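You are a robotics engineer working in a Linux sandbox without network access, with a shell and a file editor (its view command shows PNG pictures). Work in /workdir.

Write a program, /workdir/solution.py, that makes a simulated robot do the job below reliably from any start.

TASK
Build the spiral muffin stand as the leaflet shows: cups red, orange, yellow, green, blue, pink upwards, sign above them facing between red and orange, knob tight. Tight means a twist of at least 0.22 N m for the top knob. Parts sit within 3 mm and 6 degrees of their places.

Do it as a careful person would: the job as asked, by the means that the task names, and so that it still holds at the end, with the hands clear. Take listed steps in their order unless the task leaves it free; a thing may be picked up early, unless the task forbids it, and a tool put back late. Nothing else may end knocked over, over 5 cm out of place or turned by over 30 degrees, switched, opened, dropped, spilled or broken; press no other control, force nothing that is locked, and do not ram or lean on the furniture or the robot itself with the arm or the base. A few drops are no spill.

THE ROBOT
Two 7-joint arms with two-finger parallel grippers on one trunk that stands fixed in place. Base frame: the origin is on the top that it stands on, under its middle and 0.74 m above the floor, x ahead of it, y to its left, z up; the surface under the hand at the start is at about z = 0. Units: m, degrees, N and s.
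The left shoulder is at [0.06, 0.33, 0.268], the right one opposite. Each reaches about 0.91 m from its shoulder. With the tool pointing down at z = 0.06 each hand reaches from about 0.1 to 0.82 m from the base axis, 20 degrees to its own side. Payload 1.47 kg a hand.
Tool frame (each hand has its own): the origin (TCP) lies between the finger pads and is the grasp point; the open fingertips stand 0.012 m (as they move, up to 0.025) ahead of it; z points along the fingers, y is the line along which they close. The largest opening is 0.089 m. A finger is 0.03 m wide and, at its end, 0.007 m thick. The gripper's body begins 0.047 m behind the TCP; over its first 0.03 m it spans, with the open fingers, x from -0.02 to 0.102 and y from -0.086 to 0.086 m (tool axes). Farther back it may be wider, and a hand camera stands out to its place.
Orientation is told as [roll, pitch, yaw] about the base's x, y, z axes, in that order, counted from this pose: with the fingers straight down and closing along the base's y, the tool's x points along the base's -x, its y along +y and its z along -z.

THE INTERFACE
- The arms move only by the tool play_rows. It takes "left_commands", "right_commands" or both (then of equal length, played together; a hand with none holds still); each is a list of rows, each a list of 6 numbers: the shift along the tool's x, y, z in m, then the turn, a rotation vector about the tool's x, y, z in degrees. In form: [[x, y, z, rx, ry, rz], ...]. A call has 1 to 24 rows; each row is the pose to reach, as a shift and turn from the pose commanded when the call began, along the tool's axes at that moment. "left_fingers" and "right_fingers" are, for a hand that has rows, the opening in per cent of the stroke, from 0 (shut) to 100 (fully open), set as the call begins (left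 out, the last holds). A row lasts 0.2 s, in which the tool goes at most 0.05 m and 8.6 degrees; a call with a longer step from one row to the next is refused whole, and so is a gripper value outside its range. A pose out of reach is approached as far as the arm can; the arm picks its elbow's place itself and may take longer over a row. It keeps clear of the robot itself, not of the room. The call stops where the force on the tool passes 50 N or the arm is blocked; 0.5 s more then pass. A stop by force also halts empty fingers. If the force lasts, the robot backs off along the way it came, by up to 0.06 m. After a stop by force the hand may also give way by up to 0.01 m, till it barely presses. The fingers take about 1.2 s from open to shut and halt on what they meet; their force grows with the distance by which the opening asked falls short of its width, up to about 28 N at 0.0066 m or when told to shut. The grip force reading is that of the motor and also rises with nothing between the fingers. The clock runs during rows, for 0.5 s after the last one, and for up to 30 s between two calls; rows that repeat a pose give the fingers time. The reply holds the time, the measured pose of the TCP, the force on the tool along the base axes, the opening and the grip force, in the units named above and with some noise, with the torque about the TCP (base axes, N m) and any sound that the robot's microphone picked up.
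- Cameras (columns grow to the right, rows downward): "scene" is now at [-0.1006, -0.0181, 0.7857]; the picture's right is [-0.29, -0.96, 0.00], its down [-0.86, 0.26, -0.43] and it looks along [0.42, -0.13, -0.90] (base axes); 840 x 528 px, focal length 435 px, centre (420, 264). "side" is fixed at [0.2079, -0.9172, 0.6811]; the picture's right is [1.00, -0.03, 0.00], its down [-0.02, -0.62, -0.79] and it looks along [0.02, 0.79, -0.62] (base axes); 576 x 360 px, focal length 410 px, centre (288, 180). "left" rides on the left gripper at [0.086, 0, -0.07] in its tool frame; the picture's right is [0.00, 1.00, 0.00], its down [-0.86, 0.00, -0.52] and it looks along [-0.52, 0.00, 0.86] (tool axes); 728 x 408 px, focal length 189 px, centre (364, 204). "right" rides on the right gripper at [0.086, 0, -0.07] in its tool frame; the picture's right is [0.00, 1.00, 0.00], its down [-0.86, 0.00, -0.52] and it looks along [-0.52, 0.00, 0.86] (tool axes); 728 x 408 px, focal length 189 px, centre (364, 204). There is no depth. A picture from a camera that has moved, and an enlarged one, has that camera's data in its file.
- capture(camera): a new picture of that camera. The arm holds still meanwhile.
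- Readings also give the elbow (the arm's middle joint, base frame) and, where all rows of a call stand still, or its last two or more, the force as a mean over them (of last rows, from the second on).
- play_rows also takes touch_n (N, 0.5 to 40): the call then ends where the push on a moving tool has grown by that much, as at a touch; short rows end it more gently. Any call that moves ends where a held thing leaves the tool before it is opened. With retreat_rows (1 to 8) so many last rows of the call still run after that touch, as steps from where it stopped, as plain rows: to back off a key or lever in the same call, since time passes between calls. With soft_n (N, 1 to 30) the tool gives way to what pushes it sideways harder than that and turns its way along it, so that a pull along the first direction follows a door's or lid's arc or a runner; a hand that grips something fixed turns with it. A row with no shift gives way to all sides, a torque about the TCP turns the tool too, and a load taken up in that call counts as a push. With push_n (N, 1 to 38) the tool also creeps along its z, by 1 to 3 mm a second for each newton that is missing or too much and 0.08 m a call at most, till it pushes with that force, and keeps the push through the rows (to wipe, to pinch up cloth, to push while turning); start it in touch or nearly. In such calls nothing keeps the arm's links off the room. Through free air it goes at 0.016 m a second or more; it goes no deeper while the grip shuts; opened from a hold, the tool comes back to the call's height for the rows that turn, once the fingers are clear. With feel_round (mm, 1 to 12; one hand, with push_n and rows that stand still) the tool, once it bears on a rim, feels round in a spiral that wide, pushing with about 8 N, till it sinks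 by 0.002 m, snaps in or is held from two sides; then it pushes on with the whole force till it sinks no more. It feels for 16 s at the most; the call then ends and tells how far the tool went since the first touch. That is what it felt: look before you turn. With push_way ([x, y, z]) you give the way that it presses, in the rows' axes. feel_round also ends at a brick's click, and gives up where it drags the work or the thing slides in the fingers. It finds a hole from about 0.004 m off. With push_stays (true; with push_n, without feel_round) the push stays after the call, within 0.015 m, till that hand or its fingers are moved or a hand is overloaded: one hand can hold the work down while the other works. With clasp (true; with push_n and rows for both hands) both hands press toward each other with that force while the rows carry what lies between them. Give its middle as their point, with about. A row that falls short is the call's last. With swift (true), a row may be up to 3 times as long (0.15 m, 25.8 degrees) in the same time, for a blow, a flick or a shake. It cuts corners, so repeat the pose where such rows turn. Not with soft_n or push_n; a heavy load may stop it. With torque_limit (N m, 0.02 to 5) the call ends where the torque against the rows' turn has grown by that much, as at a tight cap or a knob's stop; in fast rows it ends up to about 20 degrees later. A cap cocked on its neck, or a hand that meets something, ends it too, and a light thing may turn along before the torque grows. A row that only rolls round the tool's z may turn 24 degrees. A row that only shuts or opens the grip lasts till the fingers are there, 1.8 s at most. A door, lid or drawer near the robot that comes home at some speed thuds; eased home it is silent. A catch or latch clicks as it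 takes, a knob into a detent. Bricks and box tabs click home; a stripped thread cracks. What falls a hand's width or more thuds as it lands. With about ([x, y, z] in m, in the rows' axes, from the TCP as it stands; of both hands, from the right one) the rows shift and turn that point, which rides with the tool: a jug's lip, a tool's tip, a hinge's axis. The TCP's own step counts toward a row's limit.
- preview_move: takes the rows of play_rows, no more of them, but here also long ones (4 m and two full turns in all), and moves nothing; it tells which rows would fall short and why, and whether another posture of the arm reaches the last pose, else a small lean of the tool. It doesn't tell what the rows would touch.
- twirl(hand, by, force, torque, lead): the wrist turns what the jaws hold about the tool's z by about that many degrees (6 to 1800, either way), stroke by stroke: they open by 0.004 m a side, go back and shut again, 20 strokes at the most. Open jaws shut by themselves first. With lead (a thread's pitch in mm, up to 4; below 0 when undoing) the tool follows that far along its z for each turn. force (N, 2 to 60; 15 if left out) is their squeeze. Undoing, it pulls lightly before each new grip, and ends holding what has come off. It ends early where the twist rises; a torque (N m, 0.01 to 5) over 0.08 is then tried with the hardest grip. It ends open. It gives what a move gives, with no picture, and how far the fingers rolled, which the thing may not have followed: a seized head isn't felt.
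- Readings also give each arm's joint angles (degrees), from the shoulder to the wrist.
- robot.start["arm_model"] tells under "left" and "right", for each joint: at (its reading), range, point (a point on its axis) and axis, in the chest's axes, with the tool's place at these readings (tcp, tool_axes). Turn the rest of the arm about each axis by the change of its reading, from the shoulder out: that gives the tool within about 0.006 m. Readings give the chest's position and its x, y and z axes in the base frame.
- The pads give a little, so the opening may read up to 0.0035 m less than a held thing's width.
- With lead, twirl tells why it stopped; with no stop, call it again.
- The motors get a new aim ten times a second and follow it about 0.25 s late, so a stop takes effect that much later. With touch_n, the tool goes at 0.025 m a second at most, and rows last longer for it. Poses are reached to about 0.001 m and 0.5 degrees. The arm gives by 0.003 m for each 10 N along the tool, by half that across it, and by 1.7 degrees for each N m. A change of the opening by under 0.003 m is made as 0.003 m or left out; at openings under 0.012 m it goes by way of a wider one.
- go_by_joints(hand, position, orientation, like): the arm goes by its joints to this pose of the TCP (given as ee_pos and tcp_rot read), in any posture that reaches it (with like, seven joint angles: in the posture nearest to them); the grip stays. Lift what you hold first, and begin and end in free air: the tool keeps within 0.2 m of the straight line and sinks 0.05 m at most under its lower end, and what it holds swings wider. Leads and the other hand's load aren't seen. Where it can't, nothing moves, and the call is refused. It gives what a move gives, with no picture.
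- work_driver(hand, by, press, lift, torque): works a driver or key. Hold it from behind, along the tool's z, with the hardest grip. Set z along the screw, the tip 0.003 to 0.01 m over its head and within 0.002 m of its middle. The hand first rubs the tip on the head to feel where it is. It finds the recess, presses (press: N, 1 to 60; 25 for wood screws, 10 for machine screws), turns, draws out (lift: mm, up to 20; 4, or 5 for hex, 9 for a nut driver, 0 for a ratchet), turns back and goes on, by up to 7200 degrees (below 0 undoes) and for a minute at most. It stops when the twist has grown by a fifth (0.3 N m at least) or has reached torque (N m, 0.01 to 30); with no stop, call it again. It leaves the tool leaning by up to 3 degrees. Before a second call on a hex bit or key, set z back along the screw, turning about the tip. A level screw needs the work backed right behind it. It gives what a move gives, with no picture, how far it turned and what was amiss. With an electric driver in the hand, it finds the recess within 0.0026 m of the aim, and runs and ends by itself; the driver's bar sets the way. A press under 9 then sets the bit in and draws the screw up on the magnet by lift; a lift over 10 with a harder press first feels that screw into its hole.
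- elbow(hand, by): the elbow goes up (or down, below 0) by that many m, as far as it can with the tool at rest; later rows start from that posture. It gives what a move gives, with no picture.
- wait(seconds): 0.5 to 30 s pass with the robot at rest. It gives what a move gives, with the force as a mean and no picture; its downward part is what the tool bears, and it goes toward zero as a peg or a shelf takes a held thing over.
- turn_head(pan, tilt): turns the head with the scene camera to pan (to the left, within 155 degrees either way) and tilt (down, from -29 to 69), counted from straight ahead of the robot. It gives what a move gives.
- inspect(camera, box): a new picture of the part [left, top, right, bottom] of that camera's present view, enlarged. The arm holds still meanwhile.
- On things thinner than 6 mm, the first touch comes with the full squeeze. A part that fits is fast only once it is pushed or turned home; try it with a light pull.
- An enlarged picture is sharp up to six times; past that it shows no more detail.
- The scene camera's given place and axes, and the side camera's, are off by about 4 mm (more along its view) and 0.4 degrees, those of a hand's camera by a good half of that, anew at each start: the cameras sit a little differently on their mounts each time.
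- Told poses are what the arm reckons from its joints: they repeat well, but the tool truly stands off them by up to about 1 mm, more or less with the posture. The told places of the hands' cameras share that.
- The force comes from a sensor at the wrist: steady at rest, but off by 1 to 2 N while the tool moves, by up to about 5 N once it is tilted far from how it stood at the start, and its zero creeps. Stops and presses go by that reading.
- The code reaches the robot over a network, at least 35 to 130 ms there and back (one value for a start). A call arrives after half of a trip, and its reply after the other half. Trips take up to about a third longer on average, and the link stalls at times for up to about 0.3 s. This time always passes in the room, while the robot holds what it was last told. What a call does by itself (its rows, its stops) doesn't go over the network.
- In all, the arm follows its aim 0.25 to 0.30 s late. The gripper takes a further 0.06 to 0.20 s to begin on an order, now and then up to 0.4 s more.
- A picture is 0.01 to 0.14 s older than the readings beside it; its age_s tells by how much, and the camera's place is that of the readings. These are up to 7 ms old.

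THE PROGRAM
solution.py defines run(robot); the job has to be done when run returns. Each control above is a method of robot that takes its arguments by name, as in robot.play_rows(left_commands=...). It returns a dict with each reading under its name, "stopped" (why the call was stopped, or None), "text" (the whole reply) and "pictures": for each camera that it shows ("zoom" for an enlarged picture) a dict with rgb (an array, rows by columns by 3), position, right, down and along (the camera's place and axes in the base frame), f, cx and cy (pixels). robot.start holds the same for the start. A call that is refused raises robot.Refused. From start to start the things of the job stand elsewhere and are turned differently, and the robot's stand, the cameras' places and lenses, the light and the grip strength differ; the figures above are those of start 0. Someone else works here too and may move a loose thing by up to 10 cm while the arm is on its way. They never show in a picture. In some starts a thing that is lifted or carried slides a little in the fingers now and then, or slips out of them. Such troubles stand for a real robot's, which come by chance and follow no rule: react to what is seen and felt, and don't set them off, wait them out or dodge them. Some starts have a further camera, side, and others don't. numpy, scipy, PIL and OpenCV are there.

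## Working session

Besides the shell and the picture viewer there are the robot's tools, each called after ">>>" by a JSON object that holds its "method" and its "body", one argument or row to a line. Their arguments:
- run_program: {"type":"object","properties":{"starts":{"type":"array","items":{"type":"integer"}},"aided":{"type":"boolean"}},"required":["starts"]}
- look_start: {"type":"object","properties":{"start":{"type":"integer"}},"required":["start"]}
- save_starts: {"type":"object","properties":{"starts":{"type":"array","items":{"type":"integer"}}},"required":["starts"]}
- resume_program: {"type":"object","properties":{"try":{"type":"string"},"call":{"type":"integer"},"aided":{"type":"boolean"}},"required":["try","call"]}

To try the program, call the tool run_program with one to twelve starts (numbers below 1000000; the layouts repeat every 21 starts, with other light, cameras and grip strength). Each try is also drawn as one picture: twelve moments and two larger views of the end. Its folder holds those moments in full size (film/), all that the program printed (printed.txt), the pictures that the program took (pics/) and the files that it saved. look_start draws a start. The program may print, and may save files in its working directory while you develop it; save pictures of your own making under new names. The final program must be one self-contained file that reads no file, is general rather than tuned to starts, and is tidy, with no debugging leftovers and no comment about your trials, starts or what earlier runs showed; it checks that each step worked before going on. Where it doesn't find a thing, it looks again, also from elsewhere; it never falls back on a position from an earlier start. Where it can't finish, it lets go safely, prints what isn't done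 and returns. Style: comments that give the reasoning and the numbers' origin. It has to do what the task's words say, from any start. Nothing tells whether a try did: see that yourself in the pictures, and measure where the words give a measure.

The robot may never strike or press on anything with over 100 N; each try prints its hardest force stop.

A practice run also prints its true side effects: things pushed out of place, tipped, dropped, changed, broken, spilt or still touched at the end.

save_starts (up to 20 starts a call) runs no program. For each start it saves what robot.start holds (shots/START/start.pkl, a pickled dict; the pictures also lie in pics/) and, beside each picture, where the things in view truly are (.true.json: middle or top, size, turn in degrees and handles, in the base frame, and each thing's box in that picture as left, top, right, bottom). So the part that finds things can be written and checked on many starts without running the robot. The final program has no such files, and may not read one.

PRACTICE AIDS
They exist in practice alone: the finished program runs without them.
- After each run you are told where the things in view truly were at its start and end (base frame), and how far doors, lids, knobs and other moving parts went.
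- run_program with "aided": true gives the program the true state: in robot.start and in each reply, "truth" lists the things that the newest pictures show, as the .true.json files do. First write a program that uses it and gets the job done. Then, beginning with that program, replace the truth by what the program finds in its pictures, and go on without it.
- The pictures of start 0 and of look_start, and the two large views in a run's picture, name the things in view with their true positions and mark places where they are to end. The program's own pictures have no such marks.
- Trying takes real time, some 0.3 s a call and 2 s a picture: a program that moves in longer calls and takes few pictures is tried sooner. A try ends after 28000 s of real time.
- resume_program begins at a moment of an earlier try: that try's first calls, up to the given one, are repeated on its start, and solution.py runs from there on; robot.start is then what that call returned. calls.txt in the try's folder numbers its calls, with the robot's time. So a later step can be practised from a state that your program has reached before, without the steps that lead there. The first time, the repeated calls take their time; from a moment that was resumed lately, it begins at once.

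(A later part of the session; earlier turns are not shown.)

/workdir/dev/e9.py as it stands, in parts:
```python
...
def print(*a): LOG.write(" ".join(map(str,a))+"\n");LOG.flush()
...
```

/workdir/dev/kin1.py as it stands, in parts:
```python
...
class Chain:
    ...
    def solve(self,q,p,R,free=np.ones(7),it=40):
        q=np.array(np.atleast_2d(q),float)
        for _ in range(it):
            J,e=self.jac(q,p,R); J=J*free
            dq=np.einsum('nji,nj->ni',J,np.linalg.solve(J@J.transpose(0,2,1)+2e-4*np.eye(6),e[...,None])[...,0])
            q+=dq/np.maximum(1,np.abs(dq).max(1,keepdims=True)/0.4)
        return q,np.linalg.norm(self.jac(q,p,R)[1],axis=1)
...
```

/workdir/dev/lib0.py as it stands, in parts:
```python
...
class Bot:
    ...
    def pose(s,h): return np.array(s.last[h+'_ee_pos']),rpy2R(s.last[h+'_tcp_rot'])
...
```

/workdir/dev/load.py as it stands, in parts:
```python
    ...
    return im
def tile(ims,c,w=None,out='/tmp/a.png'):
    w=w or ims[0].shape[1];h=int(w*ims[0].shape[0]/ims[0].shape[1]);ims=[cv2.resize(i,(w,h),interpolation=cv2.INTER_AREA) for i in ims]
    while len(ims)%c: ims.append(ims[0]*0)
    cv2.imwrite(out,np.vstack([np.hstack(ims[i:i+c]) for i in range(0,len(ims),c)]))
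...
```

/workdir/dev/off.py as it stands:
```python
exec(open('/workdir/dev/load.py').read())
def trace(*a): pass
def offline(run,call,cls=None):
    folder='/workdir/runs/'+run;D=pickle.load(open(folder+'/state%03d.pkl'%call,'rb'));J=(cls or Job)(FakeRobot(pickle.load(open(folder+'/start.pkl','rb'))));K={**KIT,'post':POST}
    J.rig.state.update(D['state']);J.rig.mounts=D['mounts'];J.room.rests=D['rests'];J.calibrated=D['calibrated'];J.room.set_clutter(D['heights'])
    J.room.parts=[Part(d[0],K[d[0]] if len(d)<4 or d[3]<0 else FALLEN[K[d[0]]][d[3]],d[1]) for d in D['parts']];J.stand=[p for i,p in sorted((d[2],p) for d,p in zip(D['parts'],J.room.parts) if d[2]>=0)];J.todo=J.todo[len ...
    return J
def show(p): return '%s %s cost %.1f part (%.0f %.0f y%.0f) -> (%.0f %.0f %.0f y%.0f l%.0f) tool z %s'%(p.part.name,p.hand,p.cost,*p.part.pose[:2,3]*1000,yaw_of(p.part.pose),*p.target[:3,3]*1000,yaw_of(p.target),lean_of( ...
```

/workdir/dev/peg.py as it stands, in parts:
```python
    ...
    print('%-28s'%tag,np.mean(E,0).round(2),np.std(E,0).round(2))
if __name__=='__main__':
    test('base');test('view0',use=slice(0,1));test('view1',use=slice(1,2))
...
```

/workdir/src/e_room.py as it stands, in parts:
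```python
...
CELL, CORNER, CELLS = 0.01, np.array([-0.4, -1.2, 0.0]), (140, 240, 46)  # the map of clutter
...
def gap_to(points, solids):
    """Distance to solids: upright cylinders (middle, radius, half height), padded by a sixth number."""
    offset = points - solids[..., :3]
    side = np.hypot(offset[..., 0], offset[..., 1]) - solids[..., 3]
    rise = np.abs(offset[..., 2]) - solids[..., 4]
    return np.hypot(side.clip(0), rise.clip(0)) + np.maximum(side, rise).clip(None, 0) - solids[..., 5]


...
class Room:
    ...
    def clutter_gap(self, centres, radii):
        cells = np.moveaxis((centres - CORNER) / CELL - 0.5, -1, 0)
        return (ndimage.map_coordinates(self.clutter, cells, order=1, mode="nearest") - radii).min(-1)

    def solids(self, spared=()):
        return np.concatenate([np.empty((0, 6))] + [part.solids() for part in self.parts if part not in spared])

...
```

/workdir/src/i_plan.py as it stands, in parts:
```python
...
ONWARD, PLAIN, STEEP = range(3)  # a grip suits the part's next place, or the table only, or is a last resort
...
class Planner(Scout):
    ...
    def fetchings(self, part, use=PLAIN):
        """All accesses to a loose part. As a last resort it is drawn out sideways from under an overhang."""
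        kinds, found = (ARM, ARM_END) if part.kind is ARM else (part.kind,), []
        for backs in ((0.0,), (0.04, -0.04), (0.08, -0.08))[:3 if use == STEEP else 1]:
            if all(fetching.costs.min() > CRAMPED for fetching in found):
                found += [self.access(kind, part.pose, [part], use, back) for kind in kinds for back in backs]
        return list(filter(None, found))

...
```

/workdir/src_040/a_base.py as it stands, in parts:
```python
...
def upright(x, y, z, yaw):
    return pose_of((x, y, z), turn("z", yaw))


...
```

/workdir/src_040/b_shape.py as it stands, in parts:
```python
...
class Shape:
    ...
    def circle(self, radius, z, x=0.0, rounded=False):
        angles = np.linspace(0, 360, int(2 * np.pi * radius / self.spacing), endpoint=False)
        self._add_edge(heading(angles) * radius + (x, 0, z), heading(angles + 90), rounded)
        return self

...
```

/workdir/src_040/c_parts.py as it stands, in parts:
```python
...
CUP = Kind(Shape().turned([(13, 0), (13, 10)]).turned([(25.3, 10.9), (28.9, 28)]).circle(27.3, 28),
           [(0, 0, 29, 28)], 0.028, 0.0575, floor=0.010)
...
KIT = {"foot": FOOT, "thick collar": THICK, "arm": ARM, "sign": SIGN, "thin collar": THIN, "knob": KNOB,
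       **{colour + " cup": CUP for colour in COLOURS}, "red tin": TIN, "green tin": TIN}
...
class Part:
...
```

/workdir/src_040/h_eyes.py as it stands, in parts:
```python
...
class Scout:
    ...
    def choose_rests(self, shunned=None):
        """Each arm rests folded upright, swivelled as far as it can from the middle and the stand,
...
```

```bash
cd /workdir; awk '$1+0>1020 && $1+0<1260' runs/041_start70/log.txt | grep -v "route\|feel\| run " | cut -c1-230; ls runs/041_start70/state*
```

```text
1020.6 #729 locate thin collar <338.2 585.7 -0.3 y-35.3 l0.0> 0.8942 needed 0.45 moved [-0.09 0.25 -0.11 mm 0.00 0.00 -0.47] TRUE(0.8 -0.7 0.3 y0.3)
1024.6 #731 gripped 0.0289 25.5 [-0.2 0.1 0.7] off [0.30 -0.35 0.23 mm -0.00 -0.30 -0.12]
1028.4 #734    STOP go_by_joints stopped (left hand): the held thing left the tool; the commanded pose is now the measured one
1028.4 #734 TROUBLE the left arm was stopped on its way: stopped (left hand): the held thing left the tool; the commanded pose is now the measured one
1030.7 #738 cup red cup [-1.73 0.95 0.71 mm 0.00 0.00 0.00] 1 1
1030.7 #739 cup orange cup [0.02 1.29 0.77 mm 0.00 0.00 0.00] 0.9333 0.9957
1030.7 #740 cup yellow cup [0.20 2.42 0.21 mm 0.00 0.00 0.00] 0.9556 1
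1030.7 #741 cup green cup [0.21 1.30 -0.82 mm 0.00 0.00 0.00] 0.9333 1
1030.7 #742 cup blue cup [0.49 -0.57 -1.15 mm 0.00 0.00 0.00] 0.9222 0.9918
1030.7 #743 cup pink cup [-1.04 -1.81 -1.41 mm 0.00 0.00 0.00] 0.9444 0.9524
1044.6 #754 stock 2 views; missing [] errors [2.5] fallen []
1044.6 #754 TROUBLE no hand can take the thin collar to its place
1060.8 #762 cup red cup [-1.84 0.85 0.88 mm 0.00 0.00 0.00] 1 1
1060.8 #763 cup orange cup [-0.09 1.36 0.89 mm 0.00 0.00 0.00] 0.9333 1
1060.8 #764 cup yellow cup [0.18 2.63 0.30 mm 0.00 0.00 0.00] 0.9556 1
1060.8 #765 cup green cup [0.35 1.37 -0.91 mm 0.00 0.00 0.00] 0.9333 1
1060.8 #766 cup blue cup [0.72 -0.74 -1.27 mm 0.00 0.00 0.00] 0.9222 0.9877
1060.8 #767 cup pink cup [-1.12 -2.15 -1.29 mm 0.00 0.00 0.00] 0.9444 0.9414
1075.2 #777 stock 2 views; missing [] errors [2] fallen []
1075.2 #777 TROUBLE no hand can take the thin collar to its place
1086.7 #781    swing off right [-90 -20 0 55 0 145 0] [-86 -20 -2 55 -1 145 2]
1090.6 #785 cup red cup [-1.70 0.76 0.76 mm 0.00 0.00 0.00] 1 1
1090.6 #786 cup orange cup [-0.18 1.19 0.90 mm 0.00 0.00 0.00] 0.9333 1
1090.6 #787 cup yellow cup [-0.01 2.59 0.07 mm 0.00 0.00 0.00] 0.9556 0.9957
1090.6 #788 cup green cup [0.30 1.50 -1.04 mm 0.00 0.00 0.00] 0.9333 1
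1090.6 #789 cup blue cup [0.78 -0.56 -1.37 mm 0.00 0.00 0.00] 0.9222 1
1090.6 #790 cup pink cup [-0.92 -2.07 -1.39 mm 0.00 0.00 0.00] 0.9444 0.9414
1104.3 #800 stock 2 views; missing [] errors [2] fallen []
1104.3 #800 TROUBLE no hand can take the thin collar to its place
1120.5 #808 cup red cup [-1.63 0.74 0.79 mm 0.00 0.00 0.00] 1 1
1120.5 #809 cup orange cup [-0.17 1.11 0.83 mm 0.00 0.00 0.00] 0.9333 0.9915
1120.5 #810 cup yellow cup [-0.04 2.52 -0.02 mm 0.00 0.00 0.00] 0.9556 1
1120.5 #811 cup green cup [0.22 1.54 -1.13 mm 0.00 0.00 0.00] 0.9333 1
1120.5 #812 cup blue cup [0.76 -0.49 -1.43 mm 0.00 0.00 0.00] 0.9222 0.9959
1120.5 #813 cup pink cup [-0.87 -2.02 -1.45 mm 0.00 0.00 0.00] 0.9444 0.9416
1134.8 #824 stock 2 views; missing [] errors [2] fallen []
1134.8 #824 PLAN thin collar left 7.832 <493.3 325.9 0.0 y19.9 l0.0> grasp [0.7094 0.4096 -0.5736] back 0
1171.7 #839 locate thin collar <493.5 327.2 -0.5 y-35.1 l0.0> 0.884 needed 0.45 moved [-0.71 1.16 -0.50 mm 0.00 0.00 5.03] TRUE(1.5 -0.2 0.5 y0.1)
1174.5 #841 locate thin collar <493.4 327.1 -0.7 y-35.3 l0.0> 0.9721 needed 0.45 moved [-0.02 -0.16 -0.24 mm 0.00 0.00 -0.25] TRUE(1.6 -0.1 0.7 y0.3)
1178.5 #843 gripped 0.03 25.4 [0.6 0.2 -2] off [2.87 -4.46 0.12 mm 0.72 0.20 -0.08]
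1180.1 #844    STOP play_rows stopped in row 4 (left hand): the held thing left the tool; the commanded pose is now the measured one
1180.1 #844 TROUBLE the thin collar slipped out of the fingers
1190.9 #854 cup red cup [-0.91 1.27 0.58 mm 0.00 0.00 0.00] 1 1
1190.9 #855 cup orange cup [0.50 0.71 0.90 mm 0.00 0.00 0.00] 0.9333 1
1190.9 #856 cup yellow cup [-0.02 1.41 -0.40 mm 0.00 0.00 0.00] 0.9556 0.9957
1190.9 #857 cup green cup [-0.78 0.95 -1.38 mm 0.00 0.00 0.00] 0.9333 0.9872
1190.9 #858 cup blue cup [0.50 0.05 -0.96 mm 0.00 0.00 0.00] 0.9222 0.9916
1190.9 #859 cup pink cup [0.00 -1.10 -1.25 mm 0.00 0.00 0.00] 0.9444 0.9483
1205.1 #870 stock 2 views; missing [] errors [0.8] fallen []
1205.1 #870 PLAN thin collar left 6.076 <491.3 330.8 0.0 y20.0 l0.0> grasp [0.4353 0.4353 -0.788] back 0
1234.7 #875    swing off right [-90 -20 0 55 0 145 0] [-86 -20 -2 55 -1 145 2]
1238.2 #877    swing off left [-61 11 32 108 -41 125 38] [-58 11 28 108 -41 125 38]
1241.2 #879    swing off left [-112 20 63 118 -94 60 -22] [-108 17 58 118 -92 58 -22]
1249.2 #888 locate thin collar <492.0 331.5 -0.1 y-38.0 l0.0> 0.9157 needed 0.45 moved [0.16 1.00 -0.08 mm 0.00 0.00 2.02] TRUE(-0.0 -0.5 0.1 y-0.0)
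1252.0 #890 locate thin collar <492.1 331.3 -0.1 y-38.0 l0.0> 0.9825 needed 0.45 moved [0.12 -0.08 -0.04 mm 0.00 0.00 -0.01] TRUE(-0.1 -0.3 0.1 y-0.0)
1256.0 #892 gripped 0.0289 25.8 [0.7 0.5 -0.3] off [-0.07 -0.46 0.01 mm -0.22 0.00 -0.15]
runs/041_start70/state079.pkl
runs/041_start70/state128.pkl
runs/041_start70/state173.pkl
runs/041_start70/state220.pkl
runs/041_start70/state266.pkl
runs/041_start70/state310.pkl
runs/041_start70/state359.pkl
runs/041_start70/state400.pkl
runs/041_start70/state438.pkl
runs/041_start70/state486.pkl
runs/041_start70/state522.pkl
runs/041_start70/state570.pkl
runs/041_start70/state618.pkl
runs/041_start70/state665.pkl
runs/041_start70/state713.pkl
runs/041_start70/state754.pkl
runs/041_start70/state777.pkl
runs/041_start70/state800.pkl
runs/041_start70/state824.pkl
runs/041_start70/state870.pkl
runs/041_start70/state909.pkl
runs/041_start70/state939.pkl
```

```bash
cd /workdir; cat > dev/map.py <<'E'
exec(open('/workdir/dev/off.py').read())
import sys
def plan_view(J,S=800):
    im=np.full((700,1100,3),255,np.uint8)
    P=lambda p:(int(550-(p[1]-0.1)*S),int(650-p[0]*S))
    for i,j in zip(*np.nonzero(J.room.heights>0)): cv2.circle(im,P(CORNER[:2]+CELL*np.array([i+.5,j+.5])),3,(190,190,190),-1)
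    for p in J.room.parts:
        for s in p.solids(): cv2.circle(im,P(s),int(s[3]*S),(0,0,200) if p in J.stand else (0,120,0),1)
        if p not in J.stand or p.kind is CUP: cv2.putText(im,'%s'%(p.name),P(p.pose[:3,3]),0,.4,(0,0,0))
    for s in J.room.trunk: cv2.circle(im,P(s),int((s[3]+s[5])*S),(200,0,0),1)
    for a in J.rig.arms.values(): cv2.circle(im,P(a.shoulder),int(.047*S),(200,0,0),2)
    return im
if __name__=='__main__':
    cv2.imwrite('/tmp/a.png',plan_view(offline(sys.argv[1],int(sys.argv[2]))))
E
python dev/map.py 041_start70 754; grep -n "stock" runs/041_start70/log.txt; python - <<'E'
import cv2,numpy as np,glob
a=cv2.imread('/tmp/a.png');f=sorted(glob.glob('/workdir/runs/041_start70/film/*.png'))
print(f)
b=cv2.imread(sorted(glob.glob('/workdir/runs/041_start70/pics/*scene.png'))[-40]);b=cv2.resize(b,(1100,691));cv2.imwrite('/tmp/a.png',np.vstack([a,b]))
E
```

```text
26:  94.5 #79 stock 4 views; missing [] errors [1.4 0.2 1 1.6 0.9 1.4 1.4 3.9 1.5] fallen []
414:1044.6 #754 stock 2 views; missing [] errors [2.5] fallen []
427:1075.2 #777 stock 2 views; missing [] errors [2] fallen []
441:1104.3 #800 stock 2 views; missing [] errors [2] fallen []
454:1134.8 #824 stock 2 views; missing [] errors [2] fallen []
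473:1205.1 #870 stock 2 views; missing [] errors [0.8] fallen []
['/workdir/runs/041_start70/film/00_0s.png', '/workdir/runs/041_start70/film/01_159s.png', '/workdir/runs/041_start70/film/02_543s.png', '/workdir/runs/041_start70/film/03_764s.png', '/workdir/runs/041_start70/film/04_893s.png', '/workdir/runs/041_start70/film/05_1045s.png', '/workdir/runs/041_start70/film/06_1091s.png', '/workdir/runs/041_start70/film/07_1172s.png', '/workdir/runs/041_start70/film/08_1205s.png', '/workdir/runs/041_start70/film/09_1289s.png', '/workdir/runs/041_start70/film/10_1544s.png', '/workdir/runs/041_start70/film/11_1564s.png']
```

View /tmp/a.png

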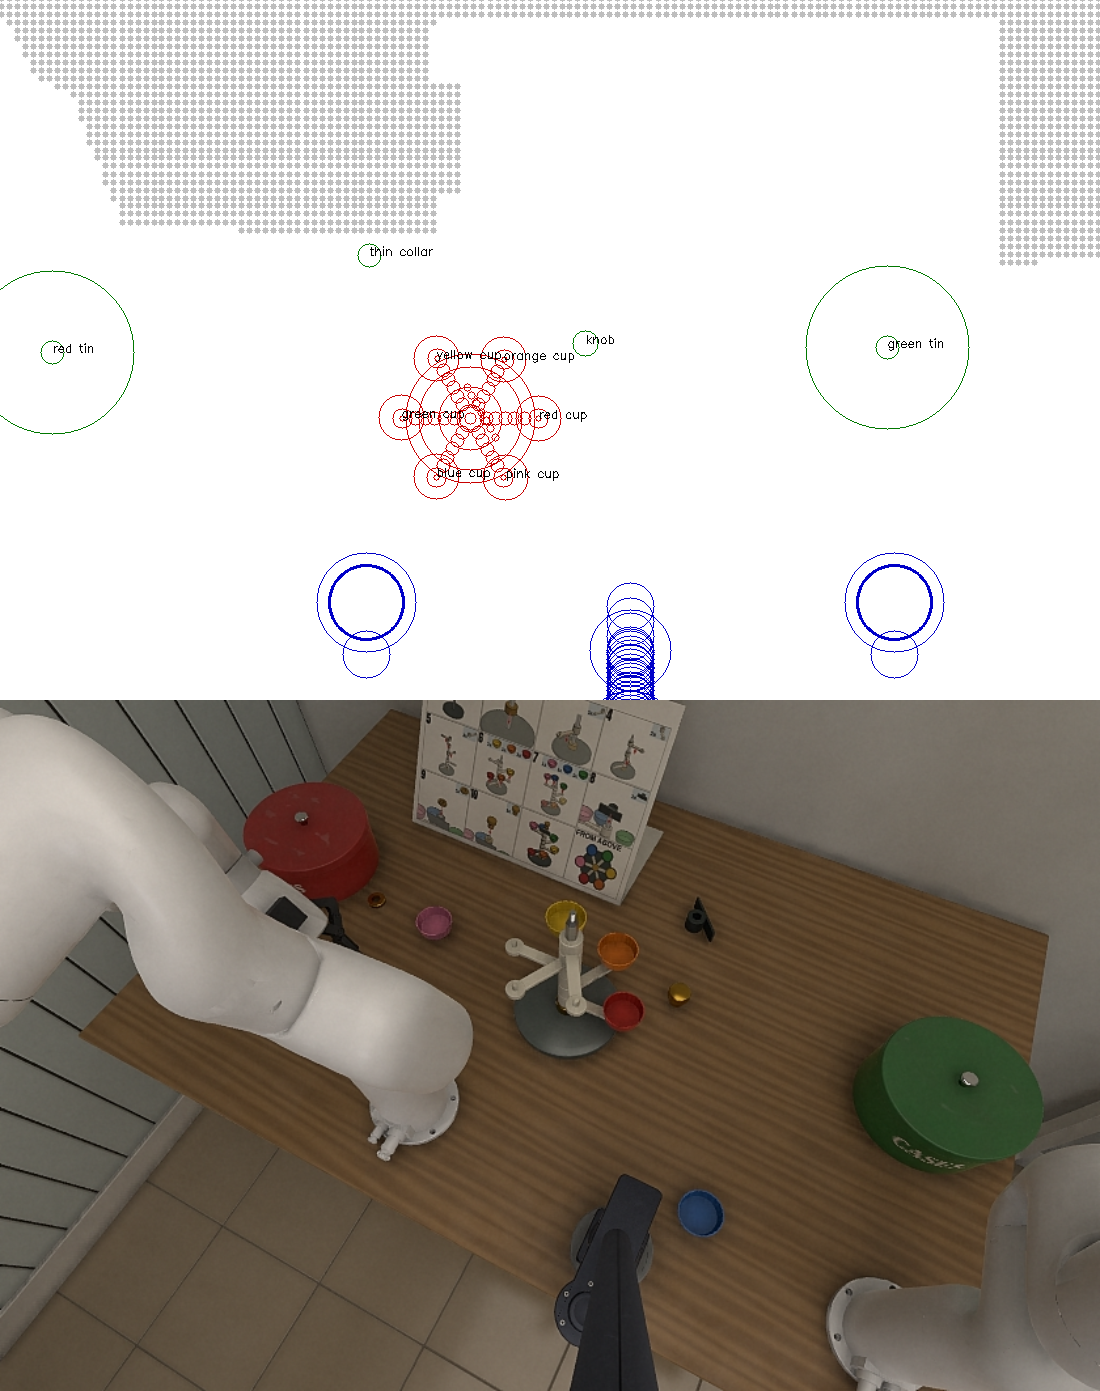

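```bash
cd /workdir; cat runs/03[89]*/log.txt runs/04*/log.txt | grep " gripped " | grep off | sed 's/.*off \[//' | awk '{d=sqrt($1*$1+$2*$2+$3*$3); print d}' | sort -n | awk '{a[NR]=$1} END{print NR, a[int(NR/2)], a[int(NR*.99)], a[NR-3],a[NR-2],a[NR-1],a[NR]}'; ls shots | tr '\n' ' '; python - <<'E'
import json,glob
seen=set()
for f in sorted(glob.glob('/workdir/shots/*/**/*.true.json',recursive=True)):
    T=json.load(open(f));T=T if isinstance(T,list) else T.get('things',T)
    for t in T:
        n=t['name'] if isinstance(t,dict) else t
        if n not in seen: seen.add(n);print(f,t)
E
```

```text
666 0.60025 1.25893 1.53196 1.5641 1.57626 5.30499
0 1 10 11 12 13 14 15 16 17 18 19 2 3 4 5 6 7 8 9 /workdir/shots/0/pics/000_left.true.json {'name': 'stand foot', 'centre': [0.276, -0.091, 0.122], 'size': [0.164, 0.164, 0.243], 'yaw': -3.0, 'tilt': 0, 'foot_top_z': [0.0, 0.243], 'box': [132, 15, 312, 125]}
/workdir/shots/0/pics/000_left.true.json {'name': 'thick collar', 'centre': [0.065, -0.074, 0.009], 'size': [0.036, 0.036, 0.018], 'yaw': -3.0, 'tilt': 0, 'foot_top_z': [0.0, 0.018]}
/workdir/shots/0/pics/000_left.true.json {'name': 'stand arm', 'centre': [0.418, 0.254, 0.013], 'size': [0.113, 0.03, 0.026], 'yaw': 44.0, 'tilt': 0, 'foot_top_z': [0.0, 0.026], 'box': [419, 132, 453, 172]}
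/workdir/shots/0/pics/000_left.true.json {'name': 'red muffin cup', 'centre': [0.216, -0.301, 0.014], 'size': [0.058, 0.058, 0.028], 'yaw': -96.0, 'tilt': 0, 'foot_top_z': [0.0, 0.028], 'box': [97, 6, 149, 55]}
/workdir/shots/0/pics/000_left.true.json {'name': 'orange muffin cup', 'centre': [0.439, 0.074, 0.014], 'size': [0.058, 0.058, 0.028], 'yaw': -65.0, 'tilt': 0, 'foot_top_z': [0.0, 0.028], 'box': [344, 152, 371, 178]}
/workdir/shots/0/pics/000_left.true.json {'name': 'yellow muffin cup', 'centre': [0.492, -0.334, 0.014], 'size': [0.058, 0.058, 0.028], 'yaw': -85.0, 'tilt': 0, 'foot_top_z': [0.0, 0.028], 'box': [170, 175, 201, 198]}
/workdir/shots/0/pics/000_left.true.json {'name': 'green muffin cup', 'centre': [0.138, 0.212, 0.014], 'size': [0.058, 0.058, 0.028], 'yaw': -113.0, 'tilt': 0, 'foot_top_z': [0.0, 0.028]}
/workdir/shots/0/pics/000_left.true.json {'name': 'blue muffin cup', 'centre': [0.238, -0.415, 0.014], 'size': [0.058, 0.058, 0.028], 'yaw': -82.0, 'tilt': 0, 'foot_top_z': [0.0, 0.028], 'box': [35, 26, 91, 71]}
/workdir/shots/0/pics/000_left.true.json {'name': 'pink muffin cup', 'centre': [0.257, 0.162, 0.014], 'size': [0.058, 0.058, 0.028], 'yaw': -94.0, 'tilt': 0, 'foot_top_z': [0.0, 0.028], 'box': [390, 41, 424, 83]}
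/workdir/shots/0/pics/000_left.true.json {'name': 'name sign', 'centre': [0.386, -0.287, 0.013], 'size': [0.076, 0.033, 0.026], 'yaw': -104.0, 'tilt': 0, 'foot_top_z': [0.0, 0.026], 'box': [160, 126, 209, 149]}
/workdir/shots/0/pics/000_left.true.json {'name': 'thin collar', 'centre': [0.25, 0.259, 0.004], 'size': [0.03, 0.03, 0.008], 'yaw': 16.0, 'tilt': 0, 'foot_top_z': [0.0, 0.008], 'box': [450, 49, 468, 70]}
```

```bash
cd /workdir; for f in runs/02[1-9]*/log.txt runs/03*/log.txt runs/04*/log.txt; do awk -v f=$f '/ PLAN /{if(s&&index($0,name)){match($0,/<[^>]*>/);print f,name,"from",p,"to",substr($0,RSTART,RLENGTH),$(NF>0?0:0)~/x^/?"":"";s=0}; if(!s){name=$4; if($5!="left"&&$5!="right")name=name" "$5; match($0,/<[^>]*>/);p=substr($0,RSTART,RLENGTH)}} /TROUBLE.*(slipped|left the tool)/{s=1}' $f; done | cut -c6-140; cat > dev/grid.py <<'E'
exec(open('/workdir/dev/map.py').read().split("if __name__")[0])
import time
run,call,name=sys.argv[1],int(sys.argv[2]),sys.argv[3]
J=offline(run,call);J.room.parts=[p for p in J.room.parts if p.name!=name or p in J.stand];base=list(J.room.parts);im=plan_view(J);rng=np.random.default_rng(0);n=[0,0,0];t=time.time()
for x in np.arange(0.0,0.66,0.03):
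    for y in np.arange(-0.45,0.7,0.03):
        p=Part(name,KIT[name],upright(x,y,0,rng.uniform(0,360)));S=p.solids();J.room.parts=base
        low=np.r_[J.room.solids(),J.room.trunk]
        if (gap_to(S[:,None,:3],low).min(1)-S[:,3]).min()<0 or J.room.clutter_gap(S[:,:3],S[:,3])<-0.005: continue
        if min(np.hypot(x-.06,abs(y)-.33),1)<.08: continue
        J.room.parts=base+[p];best=np.inf;back=0
        for sh in (None,p):
            J.choose_rests(sh);F=J.fetchings(p,STEEP)
            if F: f=min(F,key=lambda f:f.costs.min());best,back=f.costs.min(),f.back;break
        k=2 if np.isinf(best) else 1 if back else 0;n[k]+=1
        cv2.circle(im,(int(550-(y-0.1)*800),int(650-x*800)),6 if k else 2+2*int(best>4),[(0,160,0),(0,200,255),(0,0,255)][k],-1)
cv2.imwrite(sys.argv[4],im);print(n,time.time()-t)
E
(timeout 570 python dev/grid.py 041_start70 754 "thin collar" /tmp/g1.png & timeout 570 python dev/grid.py 041_start48 $(ls runs/041_start48/state* | tail -1 | sed 's/.*state//;s/.pkl//') "knob" /tmp/g2.png; wait)
```

```text
027_start27/log.txt arm from <396.1 196.3 0.0 y90.3 l0.0> to <369.7 192.2 0.0 y33.2 l0.0> 
038_start32/log.txt arm from <472.6 -114.1 0.0 y-92.1 l0.0> to <39.9 87.2 0.0 y-115.0 l0.0> 
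038_start36/log.txt arm from <468.8 253.7 0.0 y107.6 l0.0> to <427.8 193.5 0.0 y133.4 l0.0> 
038_start36/log.txt arm from <553.7 -105.4 0.0 y-64.3 l0.0> to <585.4 -337.7 0.0 y-24.6 l0.0> 
039_start37/log.txt yellow cup from <471.6 -355.7 0.0 y0.0 l0.0> to <473.6 -356.7 0.0 y0.0 l0.0> 
039_start48/log.txt arm from <144.9 -175.3 0.0 y-149.1 l0.0> to <145.2 -174.3 0.0 y37.0 l0.0> 
039_start48/log.txt thin collar from <427.0 42.8 0.0 y40.0 l0.0> to <419.6 65.4 0.0 y40.0 l0.0> 
039_start51/log.txt arm from <377.4 -14.8 0.0 y-138.4 l0.0> to <118.9 -106.5 0.0 y106.6 l0.0> 
040_start70/log.txt arm from <278.2 69.4 0.0 y-80.2 l0.0> to <151.8 55.9 0.0 y-55.3 l0.0> 
040_start75/log.txt arm from <291.8 -133.7 0.0 y-117.9 l0.0> to <292.4 -130.1 0.0 y-115.0 l0.0> 
040_start75/log.txt arm from <438.2 147.6 0.0 y96.6 l0.0> to <446.2 140.3 0.0 y101.1 l0.0> 
040_start81/log.txt thin collar from <480.0 -160.0 0.0 y0.0 l0.0> to <502.3 -181.4 0.0 y-0.1 l0.0> 
040_start81/log.txt thin collar from <502.3 -181.4 0.0 y-0.1 l0.0> to <500.7 -183.3 0.0 y-0.2 l0.0> 
041_start48/log.txt arm from <460.9 288.2 0.0 y-49.4 l0.0> to <429.8 287.6 0.0 y-23.7 l0.0> 
041_start70/log.txt thin collar from <335.1 585.1 0.0 y20.0 l0.0> to <493.3 325.9 0.0 y19.9 l0.0> 
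041_start70/log.txt thin collar from <493.3 325.9 0.0 y19.9 l0.0> to <491.3 330.8 0.0 y20.0 l0.0> 
[630, 10, 23] 318.1714298725128
[593, 10, 61] 347.6564965248108
```

```bash
cd /workdir; python -c "
import cv2,numpy as np
cv2.imwrite('/tmp/a.png',np.vstack([cv2.imread('/tmp/g%d.png'%i) for i in (1,2)]))"
```

```text
(no output)
```

View /tmp/a.png

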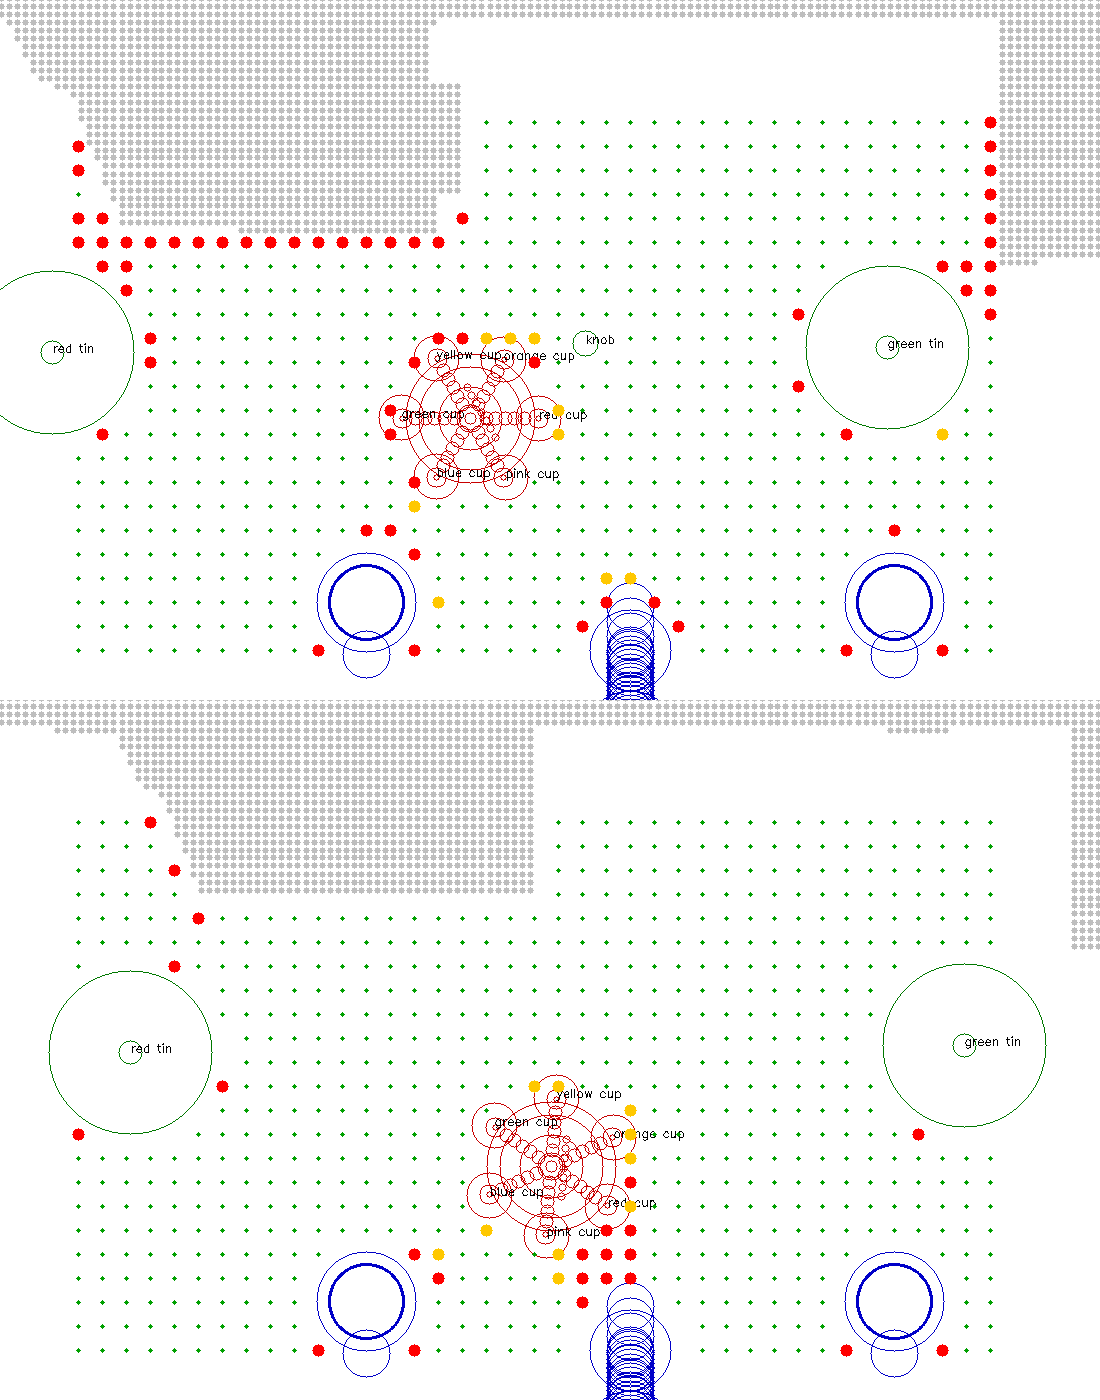

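```bash
cd /workdir; ls runs/041_start70/pics | head -12; python - <<'E'
import cv2,numpy as np
ims=[cv2.imread('/workdir/runs/041_start70/pics/%s'%f) for f in sorted(__import__('os').listdir('/workdir/runs/041_start70/pics')) if f.endswith('.png') and f[:3] in('000','003','004','005') and len(f.split('_')[0])==3]
ims=[cv2.resize(i,(900,int(900*i.shape[0]/i.shape[1]))) for i in ims];ims=[np.pad(i,((0,570-i.shape[0]),(0,0),(0,0))) for i in ims][:6]
while len(ims)%2: ims.append(ims[0]*0)
cv2.imwrite('/tmp/a.png',np.vstack([np.hstack(ims[i:i+2]) for i in range(0,len(ims),2)]))
E
```

```text
000_left.json
000_left.png
000_right.json
000_right.png
000_scene.json
000_scene.png
000_side.json
000_side.png
003_left.json
003_left.png
004_right.json
004_right.png
```

View /tmp/a.png

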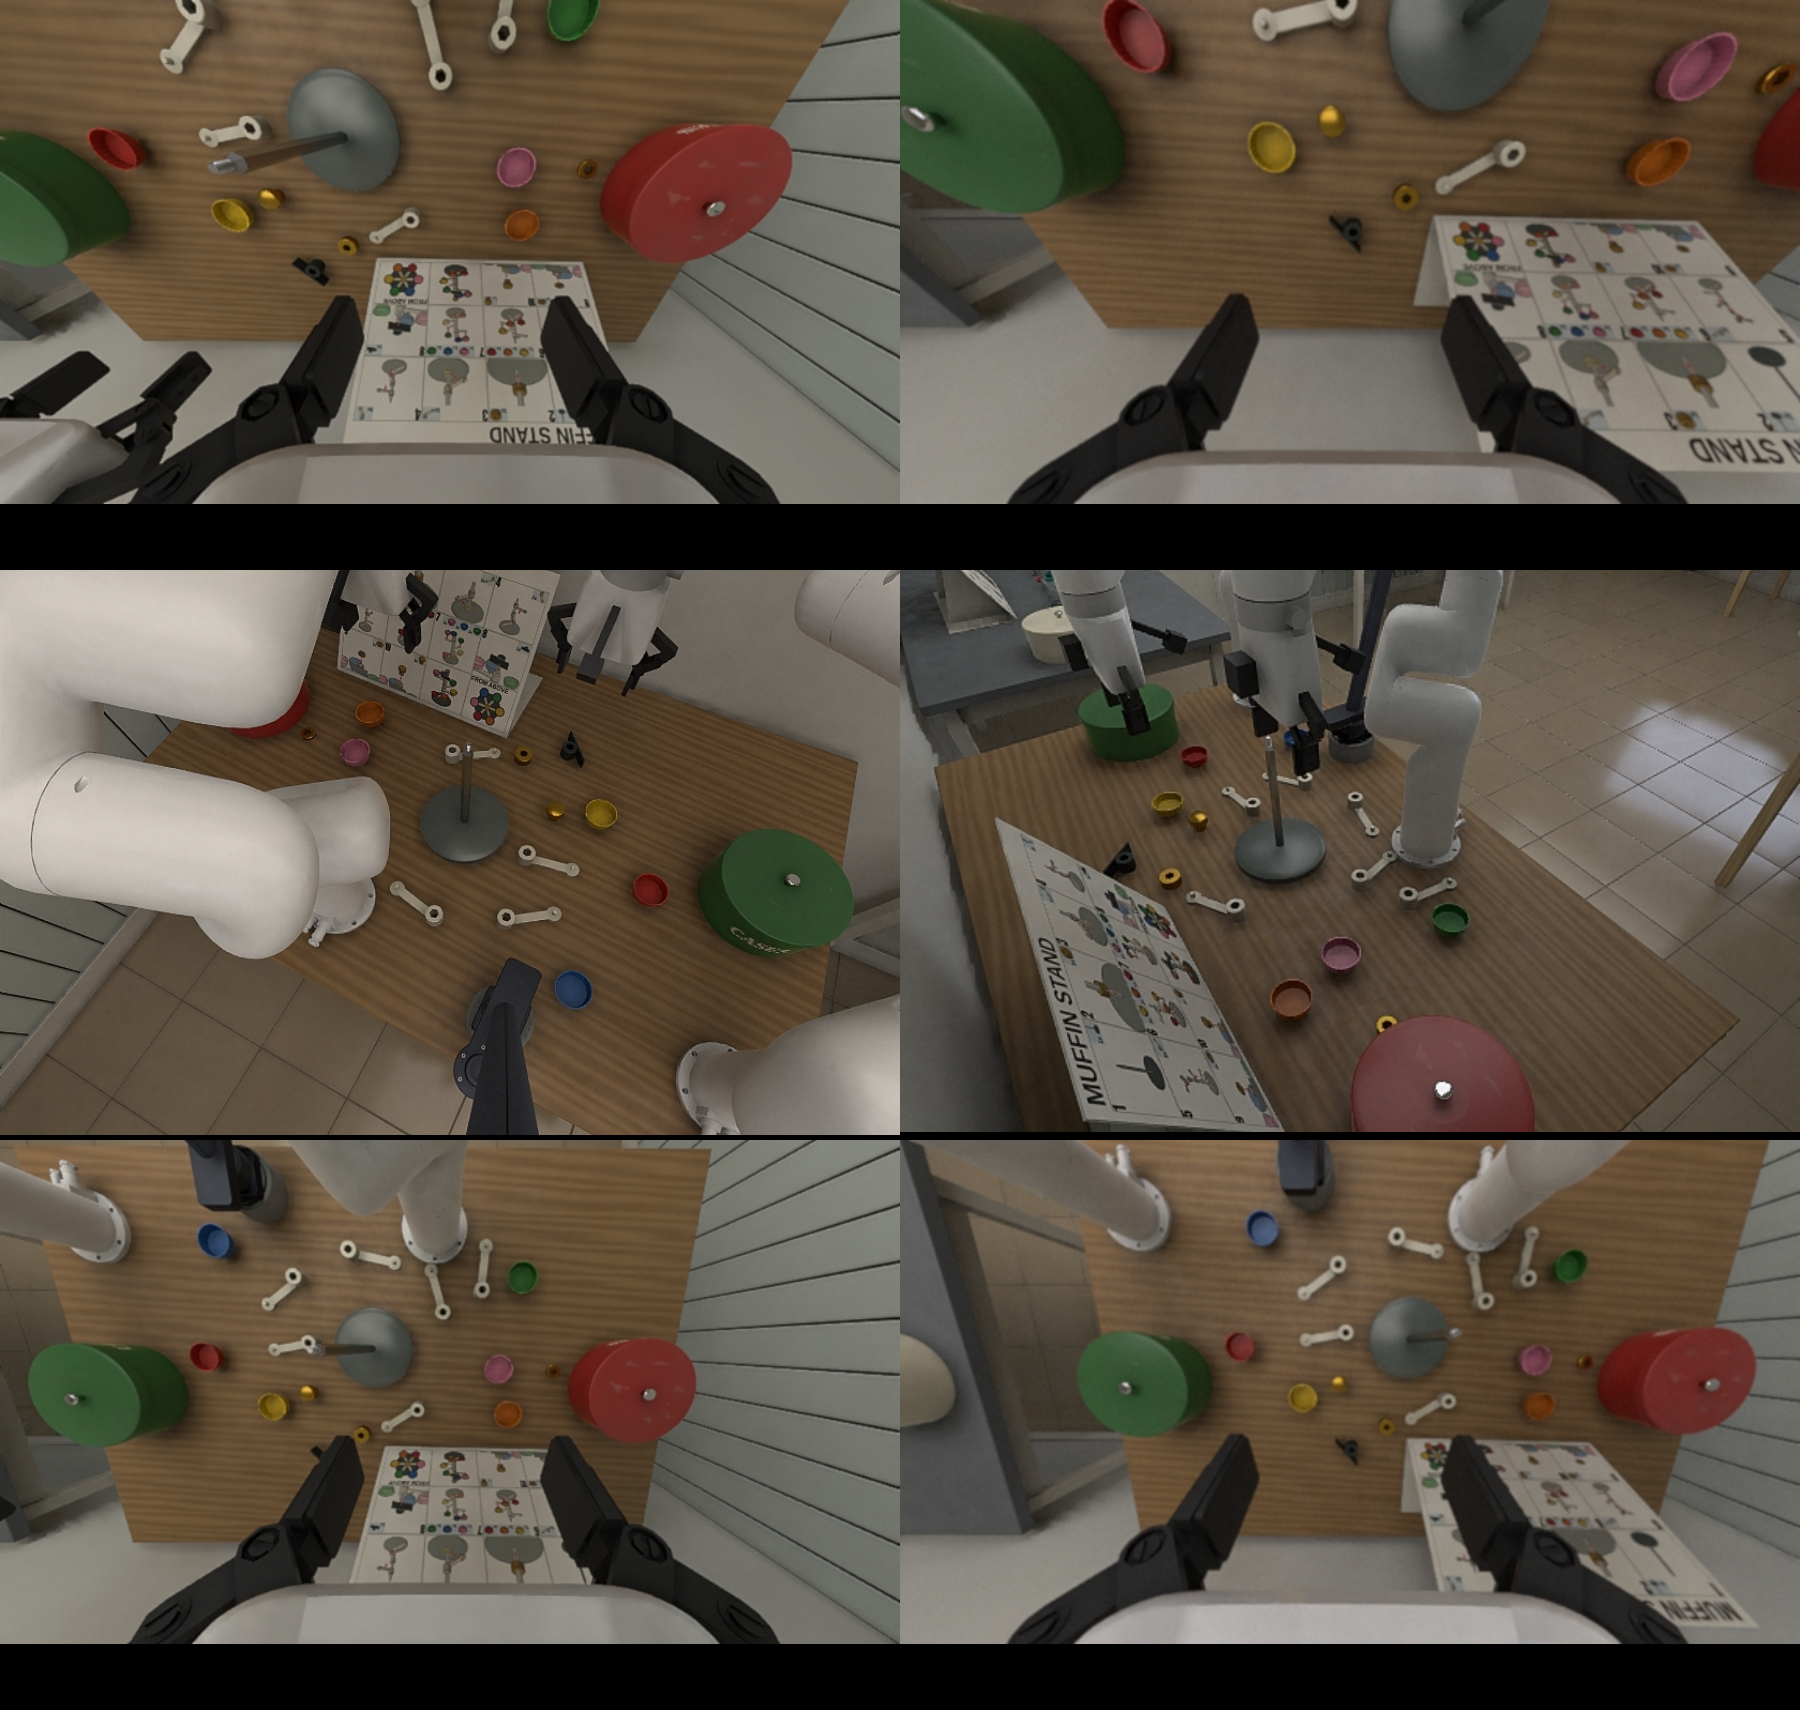

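```bash
cd /workdir; cat > /tmp/q.py <<'E'
import json,numpy as np
def ray(f,u):
    J=json.load(open('/workdir/runs/041_start70/pics/'+f+'.json'));d=np.array(J['along'])+np.array(J['right'])*(u[0]-J['cx'])/J['f']+np.array(J['down'])*(u[1]-J['cy'])/J['f']
    return np.array(J['position']),d/np.linalg.norm(d)
def tri(*R):
    A=sum(np.eye(3)-np.outer(d,d) for p,d in R);b=sum((np.eye(3)-np.outer(d,d))@p for p,d in R);return np.linalg.solve(A,b).round(3)
def ground(f,u):
    p,d=ray(f,u);return (p-d*p[2]/d[2]).round(3)
print('top',tri(ray('000_side',(119.7,352)),ray('004_right',(694,392))))
k=728/900
print('bottom',ground('004_right',(505*k,298*k)),ground('004_right',(693*k,303*k)),ground('003_left',(385*k,306*k)),ground('000_right',(535*k,215*k)),ground('000_right',(797*k,222*k)),'base back',ground('000_right',(513*k,305*k)))
E
python /tmp/q.py; cat > /tmp/q.py <<'E'
exec(open('/workdir/dev/off.py').read())
import glob,os
ims=[];seen=set()
for d in sorted(glob.glob('/workdir/runs/0[34]*'))[::-1]+sorted(glob.glob('/workdir/runs/02*'))[::-1]:
    L=int(d.split('start')[1])%21;S=sorted(glob.glob(d+'/state*.pkl'))
    if L in seen or not S: continue
    seen.add(L);H=pickle.load(open(S[0],'rb'))['heights'];im=np.uint8(np.where(np.isinf(H),80,np.where(H>0,160,255)))[::-1,::-1][10:105].copy()
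    im=cv2.resize(im,None,fx=1.8,fy=1.8,interpolation=0);cv2.putText(im,str(L),(200,160),0,.6,0,2);ims.append(np.pad(im,2))
tile([cv2.cvtColor(i,8) for i in ims],4)
E
python /tmp/q.py
```

```text
top [0.674 0.628 0.269]
bottom [0.517 0.208 0.   ] [0.531 0.652 0.   ] [0.515 0.208 0.   ] [ 0.515  0.217 -0.   ] [0.529 0.651 0.   ] base back [0.711 0.208 0.   ]
```

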